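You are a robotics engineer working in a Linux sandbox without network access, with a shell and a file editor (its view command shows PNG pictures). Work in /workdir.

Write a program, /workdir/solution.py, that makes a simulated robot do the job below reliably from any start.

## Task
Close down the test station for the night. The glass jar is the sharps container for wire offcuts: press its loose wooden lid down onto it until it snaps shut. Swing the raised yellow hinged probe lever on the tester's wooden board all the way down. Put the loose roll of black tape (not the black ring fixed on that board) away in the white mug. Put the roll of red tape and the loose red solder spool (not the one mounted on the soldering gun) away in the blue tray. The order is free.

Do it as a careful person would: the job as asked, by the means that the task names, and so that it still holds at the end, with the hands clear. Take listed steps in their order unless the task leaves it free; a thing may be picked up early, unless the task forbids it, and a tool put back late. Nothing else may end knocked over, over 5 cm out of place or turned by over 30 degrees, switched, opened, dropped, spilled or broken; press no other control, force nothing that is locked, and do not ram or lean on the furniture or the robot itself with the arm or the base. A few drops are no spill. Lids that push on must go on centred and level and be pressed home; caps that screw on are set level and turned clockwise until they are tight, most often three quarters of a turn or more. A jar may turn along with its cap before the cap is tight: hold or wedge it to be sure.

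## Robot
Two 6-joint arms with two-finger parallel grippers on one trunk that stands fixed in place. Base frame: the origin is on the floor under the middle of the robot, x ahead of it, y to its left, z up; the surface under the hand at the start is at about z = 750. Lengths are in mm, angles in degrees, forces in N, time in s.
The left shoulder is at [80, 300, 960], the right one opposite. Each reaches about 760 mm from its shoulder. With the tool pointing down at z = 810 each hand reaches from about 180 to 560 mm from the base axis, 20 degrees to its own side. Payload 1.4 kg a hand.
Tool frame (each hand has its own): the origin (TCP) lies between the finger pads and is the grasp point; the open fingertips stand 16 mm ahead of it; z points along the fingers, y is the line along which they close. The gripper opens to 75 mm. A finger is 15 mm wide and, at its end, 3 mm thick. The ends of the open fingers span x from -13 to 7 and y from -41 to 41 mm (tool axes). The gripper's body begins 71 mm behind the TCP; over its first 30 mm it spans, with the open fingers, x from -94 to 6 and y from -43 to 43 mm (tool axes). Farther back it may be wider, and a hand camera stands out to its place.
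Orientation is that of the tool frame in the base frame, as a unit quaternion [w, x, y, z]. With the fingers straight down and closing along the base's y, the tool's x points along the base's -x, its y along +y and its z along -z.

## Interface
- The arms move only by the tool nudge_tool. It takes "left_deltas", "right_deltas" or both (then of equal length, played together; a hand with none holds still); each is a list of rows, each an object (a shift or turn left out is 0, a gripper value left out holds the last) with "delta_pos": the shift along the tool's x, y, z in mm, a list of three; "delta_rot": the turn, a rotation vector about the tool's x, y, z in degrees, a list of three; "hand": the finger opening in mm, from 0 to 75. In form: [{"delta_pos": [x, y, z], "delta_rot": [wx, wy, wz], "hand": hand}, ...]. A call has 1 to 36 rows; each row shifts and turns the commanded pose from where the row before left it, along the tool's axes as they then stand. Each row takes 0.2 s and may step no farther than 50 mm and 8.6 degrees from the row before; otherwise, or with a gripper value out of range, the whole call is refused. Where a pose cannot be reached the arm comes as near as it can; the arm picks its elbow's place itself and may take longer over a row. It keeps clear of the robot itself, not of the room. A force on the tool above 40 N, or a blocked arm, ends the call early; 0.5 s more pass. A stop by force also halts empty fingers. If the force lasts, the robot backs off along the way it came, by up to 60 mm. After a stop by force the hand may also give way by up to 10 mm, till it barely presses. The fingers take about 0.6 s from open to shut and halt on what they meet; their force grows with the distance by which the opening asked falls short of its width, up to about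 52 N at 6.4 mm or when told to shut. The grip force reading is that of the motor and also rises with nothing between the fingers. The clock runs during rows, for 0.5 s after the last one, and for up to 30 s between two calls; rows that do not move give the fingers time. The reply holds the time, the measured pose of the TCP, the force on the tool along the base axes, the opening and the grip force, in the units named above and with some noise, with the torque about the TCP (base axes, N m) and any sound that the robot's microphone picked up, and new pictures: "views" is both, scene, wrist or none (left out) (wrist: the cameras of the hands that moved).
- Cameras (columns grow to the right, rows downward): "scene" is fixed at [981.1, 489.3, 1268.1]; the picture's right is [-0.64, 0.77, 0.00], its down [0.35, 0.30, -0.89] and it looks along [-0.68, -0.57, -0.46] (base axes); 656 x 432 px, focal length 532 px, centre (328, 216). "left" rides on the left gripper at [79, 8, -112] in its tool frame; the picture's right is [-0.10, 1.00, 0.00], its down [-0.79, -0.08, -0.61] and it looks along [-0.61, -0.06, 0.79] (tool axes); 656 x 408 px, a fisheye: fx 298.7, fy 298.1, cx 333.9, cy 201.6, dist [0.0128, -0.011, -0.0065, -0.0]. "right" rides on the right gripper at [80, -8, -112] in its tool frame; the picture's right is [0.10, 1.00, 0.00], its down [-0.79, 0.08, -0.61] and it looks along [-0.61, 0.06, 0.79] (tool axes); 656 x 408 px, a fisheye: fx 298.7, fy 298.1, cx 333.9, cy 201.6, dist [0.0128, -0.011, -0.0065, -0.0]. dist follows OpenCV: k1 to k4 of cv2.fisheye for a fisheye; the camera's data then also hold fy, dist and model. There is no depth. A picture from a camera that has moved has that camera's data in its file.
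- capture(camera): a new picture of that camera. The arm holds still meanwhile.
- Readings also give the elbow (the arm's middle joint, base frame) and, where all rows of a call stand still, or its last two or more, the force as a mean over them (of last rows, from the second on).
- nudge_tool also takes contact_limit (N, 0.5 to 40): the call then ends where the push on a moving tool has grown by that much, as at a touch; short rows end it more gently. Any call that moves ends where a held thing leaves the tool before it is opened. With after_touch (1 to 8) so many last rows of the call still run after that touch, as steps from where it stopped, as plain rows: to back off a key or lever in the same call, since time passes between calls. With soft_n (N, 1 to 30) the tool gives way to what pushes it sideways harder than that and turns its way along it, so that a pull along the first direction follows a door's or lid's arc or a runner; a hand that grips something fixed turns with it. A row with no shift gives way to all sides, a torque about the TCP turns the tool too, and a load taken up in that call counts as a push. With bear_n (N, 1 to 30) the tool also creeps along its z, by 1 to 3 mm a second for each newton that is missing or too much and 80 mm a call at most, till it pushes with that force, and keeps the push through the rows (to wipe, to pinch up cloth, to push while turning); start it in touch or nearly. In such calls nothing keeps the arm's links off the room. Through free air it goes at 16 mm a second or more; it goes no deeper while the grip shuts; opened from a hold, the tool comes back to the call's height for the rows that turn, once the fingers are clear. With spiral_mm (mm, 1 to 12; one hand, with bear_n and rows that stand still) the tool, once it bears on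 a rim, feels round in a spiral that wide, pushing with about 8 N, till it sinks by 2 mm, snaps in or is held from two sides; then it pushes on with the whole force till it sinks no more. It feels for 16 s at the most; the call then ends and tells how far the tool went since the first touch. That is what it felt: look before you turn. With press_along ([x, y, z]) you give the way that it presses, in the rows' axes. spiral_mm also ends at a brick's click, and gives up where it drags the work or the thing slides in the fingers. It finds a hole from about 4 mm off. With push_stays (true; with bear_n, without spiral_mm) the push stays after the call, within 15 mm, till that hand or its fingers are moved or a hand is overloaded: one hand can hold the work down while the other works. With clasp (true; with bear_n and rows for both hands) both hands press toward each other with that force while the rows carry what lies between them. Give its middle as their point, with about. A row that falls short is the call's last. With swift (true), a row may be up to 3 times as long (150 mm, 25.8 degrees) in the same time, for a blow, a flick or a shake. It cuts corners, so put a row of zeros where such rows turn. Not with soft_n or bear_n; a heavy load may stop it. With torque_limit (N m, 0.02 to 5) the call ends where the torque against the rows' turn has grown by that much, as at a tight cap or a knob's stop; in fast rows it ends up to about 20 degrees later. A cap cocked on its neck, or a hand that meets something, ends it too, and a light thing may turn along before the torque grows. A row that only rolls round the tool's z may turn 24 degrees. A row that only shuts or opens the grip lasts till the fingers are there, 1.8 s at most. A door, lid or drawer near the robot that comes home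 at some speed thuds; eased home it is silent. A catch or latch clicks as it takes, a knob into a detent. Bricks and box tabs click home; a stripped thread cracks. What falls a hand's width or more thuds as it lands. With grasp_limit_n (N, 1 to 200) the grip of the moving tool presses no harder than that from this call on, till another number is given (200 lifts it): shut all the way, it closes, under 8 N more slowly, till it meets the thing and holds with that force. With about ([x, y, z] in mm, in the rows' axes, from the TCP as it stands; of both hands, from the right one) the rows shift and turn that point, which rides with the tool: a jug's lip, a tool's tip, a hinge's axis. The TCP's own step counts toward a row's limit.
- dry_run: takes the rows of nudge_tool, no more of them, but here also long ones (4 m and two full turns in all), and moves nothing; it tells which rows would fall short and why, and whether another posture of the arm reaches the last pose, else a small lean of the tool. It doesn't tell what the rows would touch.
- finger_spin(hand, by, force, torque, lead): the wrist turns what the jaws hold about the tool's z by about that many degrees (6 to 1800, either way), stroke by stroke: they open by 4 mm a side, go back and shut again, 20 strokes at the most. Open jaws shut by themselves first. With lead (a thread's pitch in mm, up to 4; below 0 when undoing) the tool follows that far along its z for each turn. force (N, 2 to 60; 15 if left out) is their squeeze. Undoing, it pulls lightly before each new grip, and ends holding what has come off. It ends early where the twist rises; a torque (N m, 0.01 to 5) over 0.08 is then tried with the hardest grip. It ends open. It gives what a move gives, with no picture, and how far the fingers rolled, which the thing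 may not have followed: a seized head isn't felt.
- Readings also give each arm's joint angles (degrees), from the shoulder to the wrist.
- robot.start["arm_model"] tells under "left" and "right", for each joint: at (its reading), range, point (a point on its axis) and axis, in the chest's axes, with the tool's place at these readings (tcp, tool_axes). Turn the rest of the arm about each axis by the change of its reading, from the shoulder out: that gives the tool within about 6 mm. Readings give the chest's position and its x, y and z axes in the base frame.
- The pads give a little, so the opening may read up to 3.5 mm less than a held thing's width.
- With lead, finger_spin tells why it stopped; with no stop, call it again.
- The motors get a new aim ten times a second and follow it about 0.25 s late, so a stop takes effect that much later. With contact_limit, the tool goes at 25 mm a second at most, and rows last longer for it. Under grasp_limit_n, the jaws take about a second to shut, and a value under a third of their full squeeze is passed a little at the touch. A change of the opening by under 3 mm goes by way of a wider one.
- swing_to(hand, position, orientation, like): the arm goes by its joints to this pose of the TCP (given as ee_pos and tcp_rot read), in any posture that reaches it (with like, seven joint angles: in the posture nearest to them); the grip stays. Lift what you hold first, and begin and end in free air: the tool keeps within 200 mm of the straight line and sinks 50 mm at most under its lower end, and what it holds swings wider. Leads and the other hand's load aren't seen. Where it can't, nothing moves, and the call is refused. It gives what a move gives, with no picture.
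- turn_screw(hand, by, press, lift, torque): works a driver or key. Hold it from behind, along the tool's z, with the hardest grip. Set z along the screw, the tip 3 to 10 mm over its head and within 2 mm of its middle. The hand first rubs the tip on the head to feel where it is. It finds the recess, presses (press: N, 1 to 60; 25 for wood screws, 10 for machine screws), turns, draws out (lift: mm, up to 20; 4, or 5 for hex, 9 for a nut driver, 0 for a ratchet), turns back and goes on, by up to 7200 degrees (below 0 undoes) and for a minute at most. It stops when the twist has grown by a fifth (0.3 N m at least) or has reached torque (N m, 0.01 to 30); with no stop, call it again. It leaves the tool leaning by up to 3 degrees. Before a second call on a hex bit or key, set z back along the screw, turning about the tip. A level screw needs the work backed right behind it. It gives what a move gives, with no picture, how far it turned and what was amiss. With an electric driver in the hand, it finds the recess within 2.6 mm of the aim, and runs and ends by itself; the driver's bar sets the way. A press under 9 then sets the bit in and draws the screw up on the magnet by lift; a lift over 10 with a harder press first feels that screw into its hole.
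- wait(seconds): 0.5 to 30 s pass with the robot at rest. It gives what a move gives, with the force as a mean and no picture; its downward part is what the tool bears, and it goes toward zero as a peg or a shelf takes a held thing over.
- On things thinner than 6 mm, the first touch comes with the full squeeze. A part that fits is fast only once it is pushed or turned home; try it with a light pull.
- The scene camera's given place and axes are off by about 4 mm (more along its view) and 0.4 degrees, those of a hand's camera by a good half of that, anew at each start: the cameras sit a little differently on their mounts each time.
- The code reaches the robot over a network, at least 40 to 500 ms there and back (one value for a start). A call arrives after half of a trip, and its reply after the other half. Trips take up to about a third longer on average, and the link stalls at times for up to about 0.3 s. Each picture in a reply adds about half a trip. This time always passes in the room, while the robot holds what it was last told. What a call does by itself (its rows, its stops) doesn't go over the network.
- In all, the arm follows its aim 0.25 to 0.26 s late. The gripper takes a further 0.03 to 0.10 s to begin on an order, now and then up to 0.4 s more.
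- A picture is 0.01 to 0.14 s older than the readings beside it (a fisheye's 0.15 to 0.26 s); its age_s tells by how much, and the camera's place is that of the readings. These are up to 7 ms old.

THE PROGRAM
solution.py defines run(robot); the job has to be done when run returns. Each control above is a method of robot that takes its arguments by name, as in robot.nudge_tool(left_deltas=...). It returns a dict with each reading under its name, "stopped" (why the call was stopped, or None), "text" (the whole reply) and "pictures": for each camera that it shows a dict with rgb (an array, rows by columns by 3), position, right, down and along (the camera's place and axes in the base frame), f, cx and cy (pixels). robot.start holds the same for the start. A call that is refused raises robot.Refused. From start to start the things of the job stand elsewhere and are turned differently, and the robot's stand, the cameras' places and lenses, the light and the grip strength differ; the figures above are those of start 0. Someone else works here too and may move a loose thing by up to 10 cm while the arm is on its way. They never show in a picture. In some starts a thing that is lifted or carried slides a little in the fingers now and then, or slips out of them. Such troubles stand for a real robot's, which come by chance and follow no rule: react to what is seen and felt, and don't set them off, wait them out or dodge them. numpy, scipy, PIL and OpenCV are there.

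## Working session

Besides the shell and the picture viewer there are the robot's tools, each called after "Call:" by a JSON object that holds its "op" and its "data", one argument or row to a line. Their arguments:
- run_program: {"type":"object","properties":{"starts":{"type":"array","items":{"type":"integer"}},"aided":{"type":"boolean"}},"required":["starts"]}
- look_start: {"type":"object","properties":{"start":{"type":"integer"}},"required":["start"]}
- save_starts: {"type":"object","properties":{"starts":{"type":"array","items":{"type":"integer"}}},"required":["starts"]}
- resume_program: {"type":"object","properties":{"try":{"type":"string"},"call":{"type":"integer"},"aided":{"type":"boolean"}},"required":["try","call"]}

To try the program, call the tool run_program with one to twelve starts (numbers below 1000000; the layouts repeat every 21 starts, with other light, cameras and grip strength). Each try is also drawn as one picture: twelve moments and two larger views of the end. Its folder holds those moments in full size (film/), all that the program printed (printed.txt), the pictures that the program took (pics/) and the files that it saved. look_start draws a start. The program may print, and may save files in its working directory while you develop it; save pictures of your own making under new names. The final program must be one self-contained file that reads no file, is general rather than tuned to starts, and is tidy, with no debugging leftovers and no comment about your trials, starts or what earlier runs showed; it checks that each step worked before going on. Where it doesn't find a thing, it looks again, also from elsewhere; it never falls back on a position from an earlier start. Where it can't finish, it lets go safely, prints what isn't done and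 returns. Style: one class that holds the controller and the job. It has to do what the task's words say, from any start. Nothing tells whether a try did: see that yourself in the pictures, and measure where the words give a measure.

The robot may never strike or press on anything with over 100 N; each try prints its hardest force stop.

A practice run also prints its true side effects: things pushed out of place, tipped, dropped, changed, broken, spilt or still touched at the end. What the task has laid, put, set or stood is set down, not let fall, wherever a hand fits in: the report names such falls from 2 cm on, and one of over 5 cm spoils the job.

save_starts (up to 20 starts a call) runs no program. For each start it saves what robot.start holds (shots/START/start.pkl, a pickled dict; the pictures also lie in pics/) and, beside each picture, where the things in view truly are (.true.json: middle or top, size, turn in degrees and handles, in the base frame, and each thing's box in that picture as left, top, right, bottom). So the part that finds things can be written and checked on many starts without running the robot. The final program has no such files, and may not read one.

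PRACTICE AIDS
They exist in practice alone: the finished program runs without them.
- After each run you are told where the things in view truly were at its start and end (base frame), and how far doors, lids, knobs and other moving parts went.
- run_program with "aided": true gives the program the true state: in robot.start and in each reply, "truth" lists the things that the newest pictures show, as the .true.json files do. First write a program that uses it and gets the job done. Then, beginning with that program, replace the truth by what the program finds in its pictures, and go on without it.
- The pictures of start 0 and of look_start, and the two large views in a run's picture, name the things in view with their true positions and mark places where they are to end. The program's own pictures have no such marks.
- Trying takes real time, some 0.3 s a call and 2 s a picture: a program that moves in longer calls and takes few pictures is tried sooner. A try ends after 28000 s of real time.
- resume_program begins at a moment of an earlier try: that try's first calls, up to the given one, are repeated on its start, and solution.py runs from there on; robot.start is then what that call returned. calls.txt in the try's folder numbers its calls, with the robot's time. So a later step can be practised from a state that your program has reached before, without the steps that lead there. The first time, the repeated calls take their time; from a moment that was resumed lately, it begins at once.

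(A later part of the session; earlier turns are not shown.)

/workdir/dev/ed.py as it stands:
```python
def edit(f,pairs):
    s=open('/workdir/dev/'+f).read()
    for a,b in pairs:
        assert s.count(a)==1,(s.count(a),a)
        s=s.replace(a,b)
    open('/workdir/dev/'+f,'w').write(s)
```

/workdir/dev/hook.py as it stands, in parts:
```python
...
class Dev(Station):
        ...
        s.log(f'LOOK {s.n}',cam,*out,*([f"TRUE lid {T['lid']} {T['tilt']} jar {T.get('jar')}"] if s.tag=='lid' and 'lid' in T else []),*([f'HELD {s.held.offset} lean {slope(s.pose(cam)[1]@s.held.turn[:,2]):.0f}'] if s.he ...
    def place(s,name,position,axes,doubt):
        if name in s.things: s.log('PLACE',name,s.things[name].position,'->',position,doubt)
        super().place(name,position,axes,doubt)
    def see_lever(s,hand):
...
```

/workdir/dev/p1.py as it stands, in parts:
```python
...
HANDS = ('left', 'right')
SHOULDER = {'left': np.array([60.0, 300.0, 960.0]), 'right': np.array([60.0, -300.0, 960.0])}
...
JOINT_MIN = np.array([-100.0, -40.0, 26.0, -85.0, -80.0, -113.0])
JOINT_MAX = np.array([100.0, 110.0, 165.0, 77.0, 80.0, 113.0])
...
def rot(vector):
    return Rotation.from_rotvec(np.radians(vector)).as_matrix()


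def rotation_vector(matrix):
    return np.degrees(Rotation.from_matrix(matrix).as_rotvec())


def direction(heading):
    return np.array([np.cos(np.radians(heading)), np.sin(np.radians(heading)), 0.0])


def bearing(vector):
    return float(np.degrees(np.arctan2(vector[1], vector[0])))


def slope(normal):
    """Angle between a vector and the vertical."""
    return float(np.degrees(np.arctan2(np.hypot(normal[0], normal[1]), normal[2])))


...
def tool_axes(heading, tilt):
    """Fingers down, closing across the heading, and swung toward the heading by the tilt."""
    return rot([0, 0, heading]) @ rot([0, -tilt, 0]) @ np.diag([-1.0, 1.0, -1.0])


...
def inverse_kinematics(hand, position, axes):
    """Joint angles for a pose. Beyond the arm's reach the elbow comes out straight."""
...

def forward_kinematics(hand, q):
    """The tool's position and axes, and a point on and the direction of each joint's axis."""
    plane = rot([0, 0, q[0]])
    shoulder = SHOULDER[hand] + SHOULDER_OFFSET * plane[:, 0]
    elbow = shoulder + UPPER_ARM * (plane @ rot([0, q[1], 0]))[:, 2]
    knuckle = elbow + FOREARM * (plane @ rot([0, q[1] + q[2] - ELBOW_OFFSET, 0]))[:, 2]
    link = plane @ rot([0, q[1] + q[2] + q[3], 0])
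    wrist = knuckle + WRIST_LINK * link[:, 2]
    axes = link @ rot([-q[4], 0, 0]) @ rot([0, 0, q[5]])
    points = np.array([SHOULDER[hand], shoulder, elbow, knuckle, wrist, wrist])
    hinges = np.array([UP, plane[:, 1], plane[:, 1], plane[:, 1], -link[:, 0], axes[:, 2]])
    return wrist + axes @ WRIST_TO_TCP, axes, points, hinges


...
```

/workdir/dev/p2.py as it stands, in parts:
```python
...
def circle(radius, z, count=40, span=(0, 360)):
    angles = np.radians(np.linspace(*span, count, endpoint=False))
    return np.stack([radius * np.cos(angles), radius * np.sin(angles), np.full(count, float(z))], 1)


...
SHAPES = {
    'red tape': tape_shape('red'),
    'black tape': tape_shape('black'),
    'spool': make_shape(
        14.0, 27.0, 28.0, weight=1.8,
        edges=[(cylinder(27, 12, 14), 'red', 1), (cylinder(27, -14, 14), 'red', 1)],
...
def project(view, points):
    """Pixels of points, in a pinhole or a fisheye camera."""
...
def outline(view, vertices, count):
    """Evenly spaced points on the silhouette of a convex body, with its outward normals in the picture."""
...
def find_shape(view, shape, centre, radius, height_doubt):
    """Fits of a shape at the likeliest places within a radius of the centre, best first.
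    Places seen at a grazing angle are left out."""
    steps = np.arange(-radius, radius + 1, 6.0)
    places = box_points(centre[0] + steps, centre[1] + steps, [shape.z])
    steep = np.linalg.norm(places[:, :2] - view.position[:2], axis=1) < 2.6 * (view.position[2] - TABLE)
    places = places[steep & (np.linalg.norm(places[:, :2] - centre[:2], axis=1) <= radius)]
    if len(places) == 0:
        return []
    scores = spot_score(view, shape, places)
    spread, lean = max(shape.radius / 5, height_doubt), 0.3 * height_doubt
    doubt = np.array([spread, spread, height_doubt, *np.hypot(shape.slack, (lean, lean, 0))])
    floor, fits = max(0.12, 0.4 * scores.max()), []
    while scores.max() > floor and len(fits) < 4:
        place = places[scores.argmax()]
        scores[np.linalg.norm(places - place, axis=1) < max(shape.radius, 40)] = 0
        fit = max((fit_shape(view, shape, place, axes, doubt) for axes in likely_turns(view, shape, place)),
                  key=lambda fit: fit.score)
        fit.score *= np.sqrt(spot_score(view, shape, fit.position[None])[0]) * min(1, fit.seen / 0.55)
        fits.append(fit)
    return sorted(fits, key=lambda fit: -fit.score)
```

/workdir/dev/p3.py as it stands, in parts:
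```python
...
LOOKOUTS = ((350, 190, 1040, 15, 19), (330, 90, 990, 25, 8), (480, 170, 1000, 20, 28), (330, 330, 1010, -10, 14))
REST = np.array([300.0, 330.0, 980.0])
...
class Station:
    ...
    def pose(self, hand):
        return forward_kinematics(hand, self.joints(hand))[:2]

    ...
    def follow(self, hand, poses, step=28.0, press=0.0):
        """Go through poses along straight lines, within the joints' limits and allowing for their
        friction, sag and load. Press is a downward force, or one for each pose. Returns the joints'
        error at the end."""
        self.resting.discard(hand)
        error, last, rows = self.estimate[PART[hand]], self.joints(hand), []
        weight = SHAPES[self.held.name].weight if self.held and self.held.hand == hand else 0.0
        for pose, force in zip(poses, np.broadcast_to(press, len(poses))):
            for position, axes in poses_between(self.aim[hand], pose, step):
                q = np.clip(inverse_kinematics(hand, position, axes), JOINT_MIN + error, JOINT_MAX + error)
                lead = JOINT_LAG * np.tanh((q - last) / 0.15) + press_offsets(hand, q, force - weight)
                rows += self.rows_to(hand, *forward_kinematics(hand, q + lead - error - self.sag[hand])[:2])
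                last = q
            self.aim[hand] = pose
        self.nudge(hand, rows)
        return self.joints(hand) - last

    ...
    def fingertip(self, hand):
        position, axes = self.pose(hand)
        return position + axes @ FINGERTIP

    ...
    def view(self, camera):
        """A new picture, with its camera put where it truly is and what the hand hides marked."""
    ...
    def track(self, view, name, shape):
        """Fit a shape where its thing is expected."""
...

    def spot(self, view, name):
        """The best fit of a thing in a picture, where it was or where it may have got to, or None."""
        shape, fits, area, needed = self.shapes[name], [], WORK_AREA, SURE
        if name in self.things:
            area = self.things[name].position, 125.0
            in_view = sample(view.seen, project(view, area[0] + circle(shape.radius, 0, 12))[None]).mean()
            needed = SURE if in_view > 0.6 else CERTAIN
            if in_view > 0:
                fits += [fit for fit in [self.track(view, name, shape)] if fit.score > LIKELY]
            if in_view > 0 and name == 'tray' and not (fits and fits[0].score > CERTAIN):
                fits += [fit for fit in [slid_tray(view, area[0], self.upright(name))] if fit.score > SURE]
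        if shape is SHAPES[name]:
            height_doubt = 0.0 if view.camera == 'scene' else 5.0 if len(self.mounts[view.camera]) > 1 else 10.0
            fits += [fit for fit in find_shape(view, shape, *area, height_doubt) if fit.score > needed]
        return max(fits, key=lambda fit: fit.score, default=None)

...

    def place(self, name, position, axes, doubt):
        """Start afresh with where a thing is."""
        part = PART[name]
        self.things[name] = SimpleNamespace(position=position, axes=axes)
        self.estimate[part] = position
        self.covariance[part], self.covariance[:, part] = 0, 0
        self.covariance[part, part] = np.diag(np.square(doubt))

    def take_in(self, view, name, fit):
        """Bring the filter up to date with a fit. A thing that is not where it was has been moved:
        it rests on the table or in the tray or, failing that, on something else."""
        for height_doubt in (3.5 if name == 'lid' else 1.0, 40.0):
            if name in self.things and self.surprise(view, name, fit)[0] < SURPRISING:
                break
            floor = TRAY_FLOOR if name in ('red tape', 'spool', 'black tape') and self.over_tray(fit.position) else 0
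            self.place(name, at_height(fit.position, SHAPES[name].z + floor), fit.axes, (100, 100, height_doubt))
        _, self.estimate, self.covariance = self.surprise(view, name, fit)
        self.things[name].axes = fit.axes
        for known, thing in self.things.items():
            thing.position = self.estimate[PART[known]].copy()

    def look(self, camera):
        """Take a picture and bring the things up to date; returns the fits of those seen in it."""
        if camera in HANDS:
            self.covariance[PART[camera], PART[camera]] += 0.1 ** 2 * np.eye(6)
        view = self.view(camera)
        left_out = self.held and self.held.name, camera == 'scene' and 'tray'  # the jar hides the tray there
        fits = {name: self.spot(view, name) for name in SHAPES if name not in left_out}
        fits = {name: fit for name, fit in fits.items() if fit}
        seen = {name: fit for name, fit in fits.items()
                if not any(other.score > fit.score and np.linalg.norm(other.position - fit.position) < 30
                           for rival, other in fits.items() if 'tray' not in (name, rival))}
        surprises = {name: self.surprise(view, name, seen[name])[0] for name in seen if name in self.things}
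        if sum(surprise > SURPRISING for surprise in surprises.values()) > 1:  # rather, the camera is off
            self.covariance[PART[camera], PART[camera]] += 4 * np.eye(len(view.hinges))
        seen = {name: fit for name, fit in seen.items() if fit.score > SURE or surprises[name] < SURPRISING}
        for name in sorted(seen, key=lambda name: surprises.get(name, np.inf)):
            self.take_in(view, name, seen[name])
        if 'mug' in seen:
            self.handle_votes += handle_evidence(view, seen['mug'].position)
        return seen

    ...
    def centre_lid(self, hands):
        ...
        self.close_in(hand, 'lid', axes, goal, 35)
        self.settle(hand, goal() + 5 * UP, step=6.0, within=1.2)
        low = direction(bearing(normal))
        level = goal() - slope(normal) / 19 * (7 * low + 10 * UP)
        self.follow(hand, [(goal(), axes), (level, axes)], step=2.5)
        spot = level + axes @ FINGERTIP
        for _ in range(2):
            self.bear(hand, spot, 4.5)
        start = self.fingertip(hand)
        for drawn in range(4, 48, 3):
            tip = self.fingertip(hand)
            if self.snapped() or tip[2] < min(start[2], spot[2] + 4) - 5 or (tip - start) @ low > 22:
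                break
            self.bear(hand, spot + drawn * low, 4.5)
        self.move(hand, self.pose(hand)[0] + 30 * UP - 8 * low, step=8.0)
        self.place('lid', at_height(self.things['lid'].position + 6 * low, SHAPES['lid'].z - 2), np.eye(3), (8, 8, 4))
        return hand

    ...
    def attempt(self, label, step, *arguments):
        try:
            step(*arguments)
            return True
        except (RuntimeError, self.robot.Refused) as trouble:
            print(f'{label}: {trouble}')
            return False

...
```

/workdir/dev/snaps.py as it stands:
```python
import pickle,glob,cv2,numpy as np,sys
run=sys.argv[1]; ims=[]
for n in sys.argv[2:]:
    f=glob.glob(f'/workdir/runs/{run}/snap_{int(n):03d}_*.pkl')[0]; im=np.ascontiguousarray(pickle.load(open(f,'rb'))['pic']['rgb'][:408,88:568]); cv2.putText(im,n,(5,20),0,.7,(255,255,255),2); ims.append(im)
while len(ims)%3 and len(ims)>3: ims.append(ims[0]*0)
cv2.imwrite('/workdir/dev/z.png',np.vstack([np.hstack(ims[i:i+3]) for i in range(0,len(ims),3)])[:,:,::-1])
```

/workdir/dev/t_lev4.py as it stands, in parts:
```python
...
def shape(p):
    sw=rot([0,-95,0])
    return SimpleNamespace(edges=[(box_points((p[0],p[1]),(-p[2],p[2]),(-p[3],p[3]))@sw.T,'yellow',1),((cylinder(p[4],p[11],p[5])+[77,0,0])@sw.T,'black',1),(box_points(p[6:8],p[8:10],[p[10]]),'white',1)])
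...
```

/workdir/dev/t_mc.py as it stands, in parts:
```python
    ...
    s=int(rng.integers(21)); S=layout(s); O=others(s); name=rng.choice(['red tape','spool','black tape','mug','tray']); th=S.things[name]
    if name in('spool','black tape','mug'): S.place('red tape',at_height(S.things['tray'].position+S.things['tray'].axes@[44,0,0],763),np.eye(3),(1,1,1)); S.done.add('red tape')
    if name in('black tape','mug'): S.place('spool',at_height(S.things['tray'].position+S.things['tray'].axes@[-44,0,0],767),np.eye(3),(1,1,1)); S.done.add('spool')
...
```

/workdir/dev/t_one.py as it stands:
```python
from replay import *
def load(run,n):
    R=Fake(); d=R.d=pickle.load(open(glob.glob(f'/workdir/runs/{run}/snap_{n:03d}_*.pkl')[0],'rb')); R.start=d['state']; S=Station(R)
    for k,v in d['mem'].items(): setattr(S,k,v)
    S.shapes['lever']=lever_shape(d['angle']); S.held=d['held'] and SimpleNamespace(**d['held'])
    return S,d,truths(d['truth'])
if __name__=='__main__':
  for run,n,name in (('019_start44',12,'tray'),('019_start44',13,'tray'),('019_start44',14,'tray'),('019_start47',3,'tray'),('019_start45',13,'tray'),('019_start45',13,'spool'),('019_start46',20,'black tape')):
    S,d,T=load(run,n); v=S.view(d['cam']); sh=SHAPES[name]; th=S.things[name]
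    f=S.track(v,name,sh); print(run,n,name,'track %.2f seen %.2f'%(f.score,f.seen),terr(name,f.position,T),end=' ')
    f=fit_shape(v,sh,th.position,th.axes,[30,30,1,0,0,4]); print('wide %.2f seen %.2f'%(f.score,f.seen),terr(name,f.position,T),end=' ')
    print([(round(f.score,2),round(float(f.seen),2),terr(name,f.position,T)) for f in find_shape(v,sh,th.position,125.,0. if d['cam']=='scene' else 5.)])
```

```bash
cd /workdir/dev; python3 snaps.py ../runs/024_start80 12 13; grep -h "LOOK\|PLACE" ../runs/024_start80/log.txt | sed -n '10,30p' | cut -c1-200
```

```text
[63] LOOK 9 right mug:0.49(-0,2,0) lid:0.68(1,1,1) s1@-13 lever:0.61(-0,3,-0)
[70] LOOK 10 right lever:0.60(-0,2,-0)
[84] PLACE mug [656.    4.9 797.8] -> [725.9  34.6 797.5] (100, 100, 1.0)
[84] PLACE mug [725.9  34.6 797.5] -> [725.9  34.6 797.5] (100, 100, 40.0)
[84] LOOK 12 right mug:0.45(70,30,-28) lid:0.68(1,0,1) s1@-17 lever:0.58(-0,2,-0)
[91] LOOK 13 right lever:0.54(0,2,-0)
[123] LOOK 15 left red t:0.63(1,2,1) black:0.75(-0,1,0) spool:0.65(-0,1,0) mug:0.34(65,25,-24) lid:0.53(1,1,1) s1@95 tray:0.64(1,1,-0) lever:0.34(-0,3,-0)
[127] LOOK 16 left red t:0.55(1,2,1) black:0.53(-0,2,0) spool:0.61(-0,1,0) tray:0.56(1,1,0)
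[135] LOOK 17 left lid:0.56(2,1,1) s2@142 tray:0.65(1,0,0) HELD [ 1.8 -0.1 11.7] lean 2
[143] PLACE mug [721.2  29.1 772.8] -> [657.    4.1 797.5] (100, 100, 1.0)
[143] LOOK 18 left red t:0.64(3,-2,-0) mug:0.48(4,2,0) lid:0.66(1,1,1) s2@121 tray:0.71(1,1,0) lever:0.41(0,3,-0)
[150] LOOK 19 left black:0.64(-2,4,-0) spool:0.64(-1,2,-0) mug:0.58(3,4,0) lid:0.58(0,2,1) s3@88 tray:0.63(0,1,0)
[153] LOOK 20 left black:0.64(-3,4,-0) spool:0.57(-2,3,-0) mug:0.59(2,5,0) tray:0.58(-0,1,1)
[162] LOOK 21 left mug:0.48(1,5,0) lid:0.57(-0,3,0) s2@124 tray:0.58(-1,1,1) HELD [ 0.3 -0.3  7.9] lean 1
[170] LOOK 22 left red t:0.63(2,-3,-0) black:0.49(-4,5,-0) spool:0.72(-0,-2,-1) mug:0.61(1,6,0) lid:0.66(-0,3,0) s2@104 tray:0.65(-1,1,1)
[176] LOOK 23 left red t:0.61(1,-2,-0) black:0.69(-5,6,-1) mug:0.54(-0,7,0) lid:0.62(-1,4,0) s2@82 tray:0.56(-1,2,1) lever:0.39(-1,6,-0)
[181] LOOK 24 left black:0.67(-5,6,-1) lid:0.46(-1,4,0) s2@102
[191] LOOK 25 left mug:0.50(-0,7,0) lid:0.44(-1,4,0) s1@154 HELD [ 1.4  0.4 10.7] lean 24
[194] LOOK 26 left mug:0.44(-0,7,1) lid:0.46(-1,4,0) s1@144 HELD [ 1.5  0.4 10. ] lean 24
[203] LOOK 27 left mug:0.61(-0,7,1) lid:0.52(-1,4,0) s1@35 lever:0.62(-1,6,-0)
[212] LOOK 28 right red t:0.65(1,-0,0) spool:0.76(-1,-1,-0) mug:0.43(-0,8,0) lid:0.68(-1,5,0) s1@54 tray:0.76(-1,2,1) lever:0.62(0,6,-0)
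```

```bash
cd /workdir/dev; cat replay.py; cat > t_mug.py <<'E'
from t_one import *
ims=[]
for n in (12,15):
    S,d,T=load('024_start80',n); v=S.view(d['cam']); im=np.ascontiguousarray(d['pic']['rgb']); sh=SHAPES['mug']; th=S.things['mug']
    f=S.track(v,'mug',sh); fs=find_shape(v,sh,th.position,125.,5.)
    for g,c in [(f,(0,255,0))]+[(g,(255,0,0)) for g in fs]:
        print(n,c,round(g.score,2),round(g.seen,2),g.position-T['mug'],slope(g.axes[:,2]))
        for e in sh.edges:
            for p in project(v,outline(v,g.position+e[0]@g.axes.T,60)[0]): cv2.circle(im,tuple(int(x) for x in p),1,c,-1)
    ims.append(im)
cv2.imwrite('z.png',np.hstack(ims)[:,:,::-1])
E
python3 t_mug.py
```

```text
"""replay recorded pictures through the filter; compare with truth"""
import sys,pickle,glob,time,numpy as np
exec(''.join(open(f'/workdir/dev/p{i}.py').read() for i in (1,2,3)))
np.set_printoptions(precision=1,suppress=True,linewidth=190)
def truths(L,S=None):
    T={}
    for t in L:
        n=t['name']; c=np.array(t['centre'],float)
        if n=='insulating tape': T.setdefault('tapes',[]).append(c)
        elif n=='probe lever': T['lever']=np.array(t['pivot']); T['angle']=t['now']
        elif n=='lid': T[n]=c
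        elif n=='glass storage jar': T['jar']=c
        elif n=='mug': T[n]=c-19*direction(t['yaw'])+[0,0,.5]; T['myaw']=t['yaw']%360
        elif n=='blue tray': T['tray']=c
        elif n=='solder spool': T['spool']=c
    return T
def terr(name,p,T):
    c=T.get('tapes',[]) if 'tape' in name else [T[name]] if name in T else []
    return min((p-x for x in c),key=np.linalg.norm) if c else None
class Fake:
    def capture(s,camera): return {'pictures':{camera:s.d['pic']}}
def replay(files,show=True):
    R=Fake(); S=None
    for f in files:
        d=R.d=pickle.load(open(f,'rb'))
        if S is None: R.start=d['state']; S=Station(R)
        S.state=d['state']; S.held=d.get('held') and SimpleNamespace(**d['held'])
        if S.held: S.things.pop(S.held.name,None)
        T=truths(d['truth']); t=time.process_time()
        if 'angle' in T: S.shapes['lever']=lever_shape(T['angle'])
        before={k:v.position.copy() for k,v in S.things.items()}
        seen=S.look(d['cam']); out=[]
        for k,v in seen.items():
            e=terr(k,S.things[k].position,T); jump=k in before and np.linalg.norm(before[k]-S.things[k].position)
            out.append(f"{k[:5]}:{v.score:.2f}/{v.seen:.1f}"+('' if e is None else '(%.0f,%.0f,%.0f)'%tuple(e))+(f'J{jump:.0f}' if jump>8 else '')+(f' s{slope(v.axes[:,2]):.0f}@{bearing(v.axes[:,2]):.0f}' if k=='lid' else ''))
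        if show: print(f.split('snap_')[1][:-4],*out,flush=True)
    return S
if __name__=='__main__':
    fs=sorted(glob.glob('/workdir/runs/'+sys.argv[1]+'/snap*.pkl')); a,b=(int(x) for x in sys.argv[2:4])
    S=replay(fs[a:b]); print(S.estimate[:15]); print({h:np.array(m)[:,:3].std(0) for h,m in S.mounts.items() if m},{h:np.array(m)[:,:3].mean(0) for h,m in S.mounts.items() if m})
12 (0, 255, 0) 0.44 0.62 [-1.1  2.8  1.6] 1.2579724365492089
12 (255, 0, 0) 0.4 0.65 [11.6  8.2 -5.2] 1.4173188521338675
12 (255, 0, 0) 0.38 0.61 [-7.8  0.4  5.8] 1.2786457926444077
12 (255, 0, 0) 0.31 0.53 [106.5  49.2  14.2] 3.828405825592289
12 (255, 0, 0) 0.25 0.65 [63.6 28.9 -1.9] 2.383414533678736
15 (0, 255, 0) 0.34 0.63 [ 69.8  18.2 -27.6] 2.582405150747303
15 (255, 0, 0) 0.24 0.57 [ 29.   21.7 -15. ] 1.3082257634704535
15 (255, 0, 0) 0.19 0.54 [-33.3  33.    0.6] 2.723477947321154
15 (255, 0, 0) 0.12 0.28 [-20.4   5.5  11.1] 1.4596777385427826
15 (255, 0, 0) 0.09 0.38 [82.6  0.3 -9.4] 1.1931910931891005
```

View /workdir/dev/z.png

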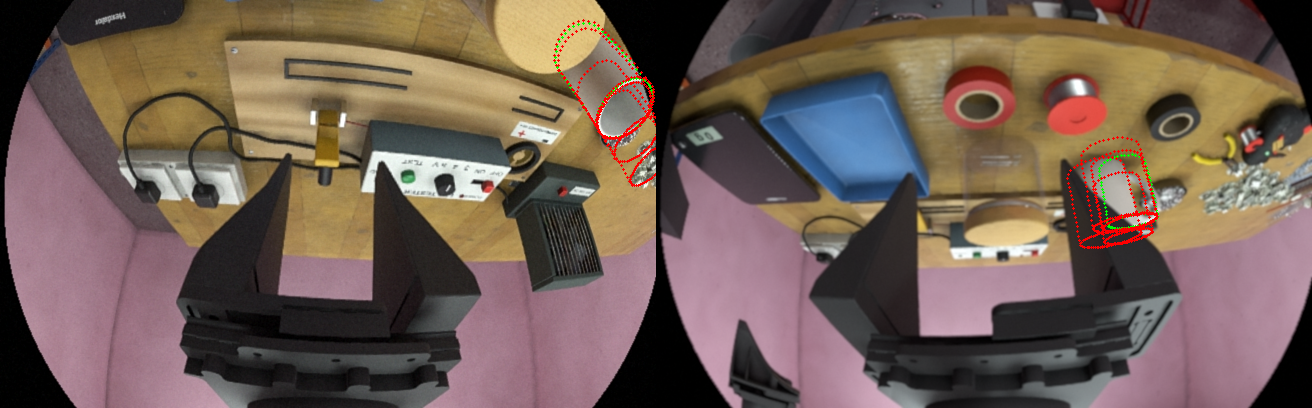

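```bash
cd /workdir/dev; cat ed.py; mkdir -p v3; cp p1.py p2.py p3.py hook.py v3/; cat > /tmp/e.py <<'E'
import sys; sys.path.insert(0,'/workdir/dev')
from ed import edit
edit('p1.py',[('''def forward_kinematics(hand, q):''','''def nearest_joints(hand, position, axes, low, high):
    """Joint angles within limits for a pose. Where the elbow or the wrist gives out, the tool keeps
    its position and is tilted outward."""
    across = direction(bearing(position - SHOULDER[hand]) - 90)
    for tilt in np.arange(0, 30, 0.25):
        q = inverse_kinematics(hand, position, rot(tilt * across) @ axes)
        if q[2] > low[2] and q[3] < high[3]:
            break
    return np.clip(q, low, high)


def forward_kinematics(hand, q):''')])
edit('p2.py',[('''    Places seen at a grazing angle are left out."""''','''    Places seen at a grazing angle and fits that are sunk into the table are left out."""'''),
('''        fits.append(fit)
    return sorted''','''        if fit.position[2] > shape.z - 5 - 3 * height_doubt:
            fits.append(fit)
    return sorted''')])
edit('p3.py',[('''q = np.clip(inverse_kinematics(hand, position, axes), JOINT_MIN + error, JOINT_MAX + error)''','''q = nearest_joints(hand, position, axes, JOINT_MIN + error, JOINT_MAX + error)'''),
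('''        start = self.fingertip(hand)
        for drawn''','''        start = self.fingertip(hand)
        stroke = 22 if start[2] > spot[2] - 6.5 else 4  # under fingers that low, it may be in already
        for drawn'''),
('''(tip - start) @ low > 22:''','''(tip - start) @ low > stroke:'''),
('''except (RuntimeError, self.robot.Refused)''','''except (RuntimeError, ValueError, self.robot.Refused)'''),
])
E
python3 /tmp/e.py
sed -i 's/def spot(self/def best_fit(self/; s/self\.spot(view/self.best_fit(view/; s/def place(self, name, position, axes, doubt)/def reset(self, name, position, axes, doubt)/; s/self\.place(/self.reset(/' p3.py
sed -i 's/def place(s,/def reset(s,/; s/super().place(/super().reset(/' hook.py; sed -i 's/S\.place(/S.reset(/' t_*.py
grep -n "place()" p3.py; cat > t_nj.py <<'E'
from replay import *
# how much extra tilt the standard poses need
for hand in HANDS:
    side=np.sign(SHOULDER[hand][1])
    P=[(np.array([x,side*y,z],float),tool_axes(-side*h,t)) for x,y,z,h,t in LOOKOUTS]+[(REST*[1,side,1],tool_axes(0,10))]+[(np.array([533.8,side*56,985.]),tool_axes(-side*27,16)),(np.array([509.4,side*17.4,882.3]),tool_axes(-side*32,16))]
    for p,a in P:
        t=time.process_time(); q=nearest_joints(hand,p,a,JOINT_MIN,JOINT_MAX); t=time.process_time()-t; P2,A2=forward_kinematics(hand,q)[:2]
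        q0=np.clip(inverse_kinematics(hand,p,a),JOINT_MIN,JOINT_MAX); P0=forward_kinematics(hand,q0)[0]
        print(hand,p,'new',P2-p,'%.1f'%np.linalg.norm(rotation_vector(a.T@A2)),'old',P0-p,q,'%.0fms'%(t*1e3))
E
python3 t_nj.py
```

```text
def edit(f,pairs):
    s=open('/workdir/dev/'+f).read()
    for a,b in pairs:
        assert s.count(a)==1,(s.count(a),a)
        s=s.replace(a,b)
    open('/workdir/dev/'+f,'w').write(s)
635:        def place():
646:        centre, position, axes = place()
650:            centre, position, axes = place()
left [ 350.  190. 1040.] new [-0.  0. -0.] 0.0 old [-0.  0. -0.] [-21.    1.8  88.7  70.6   2.   -5.7] 0ms
left [330.  90. 990.] new [ 0. -0.  0.] 0.0 old [ 0. -0.  0.] [-37.2  17.8  80.8  73.6   1.7 -12. ] 0ms
left [ 480.  170. 1000.] new [-0.  0.  0.] 0.0 old [-0.  0.  0.] [-16.9  21.1  76.6  54.3  -1.4   2.7] 0ms
left [ 330.  330. 1010.] new [0. 0. 0.] 0.0 old [0. 0. 0.] [ 6.4 -3.1 99.9 69.2  0.9 -3.5] 0ms
left [300. 330. 980.] new [-0.  0.  0.] 0.0 old [-0.  0.  0.] [  6.7  -6.3 109.6  66.7  -1.2   6.6] 0ms
left [533.8  56.  985. ] new [ 0. -0.  0.] 11.0 old [-14.9   7.7 -69.7] [-27.2  53.7  26.   73.3   0.1  -0.2] 7ms
left [509.4  17.4 882.3] new [-0.  0.  0.] 0.2 old [ -6.5   4.1 -10.7] [-32.2  65.2  26.1  72.5   0.   -0.2] 0ms
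right [ 350. -190. 1040.] new [-0. -0. -0.] 0.0 old [-0. -0. -0.] [21.   1.8 88.7 70.6 -2.   5.7] 0ms
right [330. -90. 990.] new [0. 0. 0.] 0.0 old [0. 0. 0.] [37.2 17.8 80.8 73.6 -1.7 12. ] 0ms
right [ 480. -170. 1000.] new [-0. -0.  0.] 0.0 old [-0. -0.  0.] [16.9 21.1 76.6 54.3  1.4 -2.7] 0ms
right [ 330. -330. 1010.] new [0. 0. 0.] 0.0 old [0. 0. 0.] [-6.4 -3.1 99.9 69.2 -0.9  3.5] 0ms
right [ 300. -330.  980.] new [-0.  0.  0.] 0.0 old [-0.  0.  0.] [ -6.7  -6.3 109.6  66.7   1.2  -6.6] 0ms
right [533.8 -56.  985. ] new [0. 0. 0.] 11.0 old [-14.9  -7.7 -69.7] [27.2 53.7 26.  73.3 -0.1  0.2] 7ms
right [509.4 -17.4 882.3] new [-0. -0.  0.] 0.2 old [ -6.5  -4.1 -10.7] [32.2 65.2 26.1 72.5 -0.   0.2] 0ms
```

```bash
cd /workdir/dev; sed -i 's/def place():/def target():/; s/= place()$/= target()/' p3.py; ./mk.sh; awk 'length>120{print FILENAME": "FNR": "length}' p1.py p2.py p3.py; python3 - <<'E'
import ast,re
s=open('/workdir/solution.py').read(); t=ast.parse(s)
names=[n.name for n in ast.walk(t) if isinstance(n,ast.FunctionDef)]+[x.id for n in t.body if isinstance(n,ast.Assign) for y in n.targets for x in ast.walk(y) if isinstance(x,ast.Name)]
print([n for n in set(names) if len(re.findall(r'\b'+n+r'\b',s))<2])
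E
./mk.sh hook.py
```

```text
['__init__', 'run']
```

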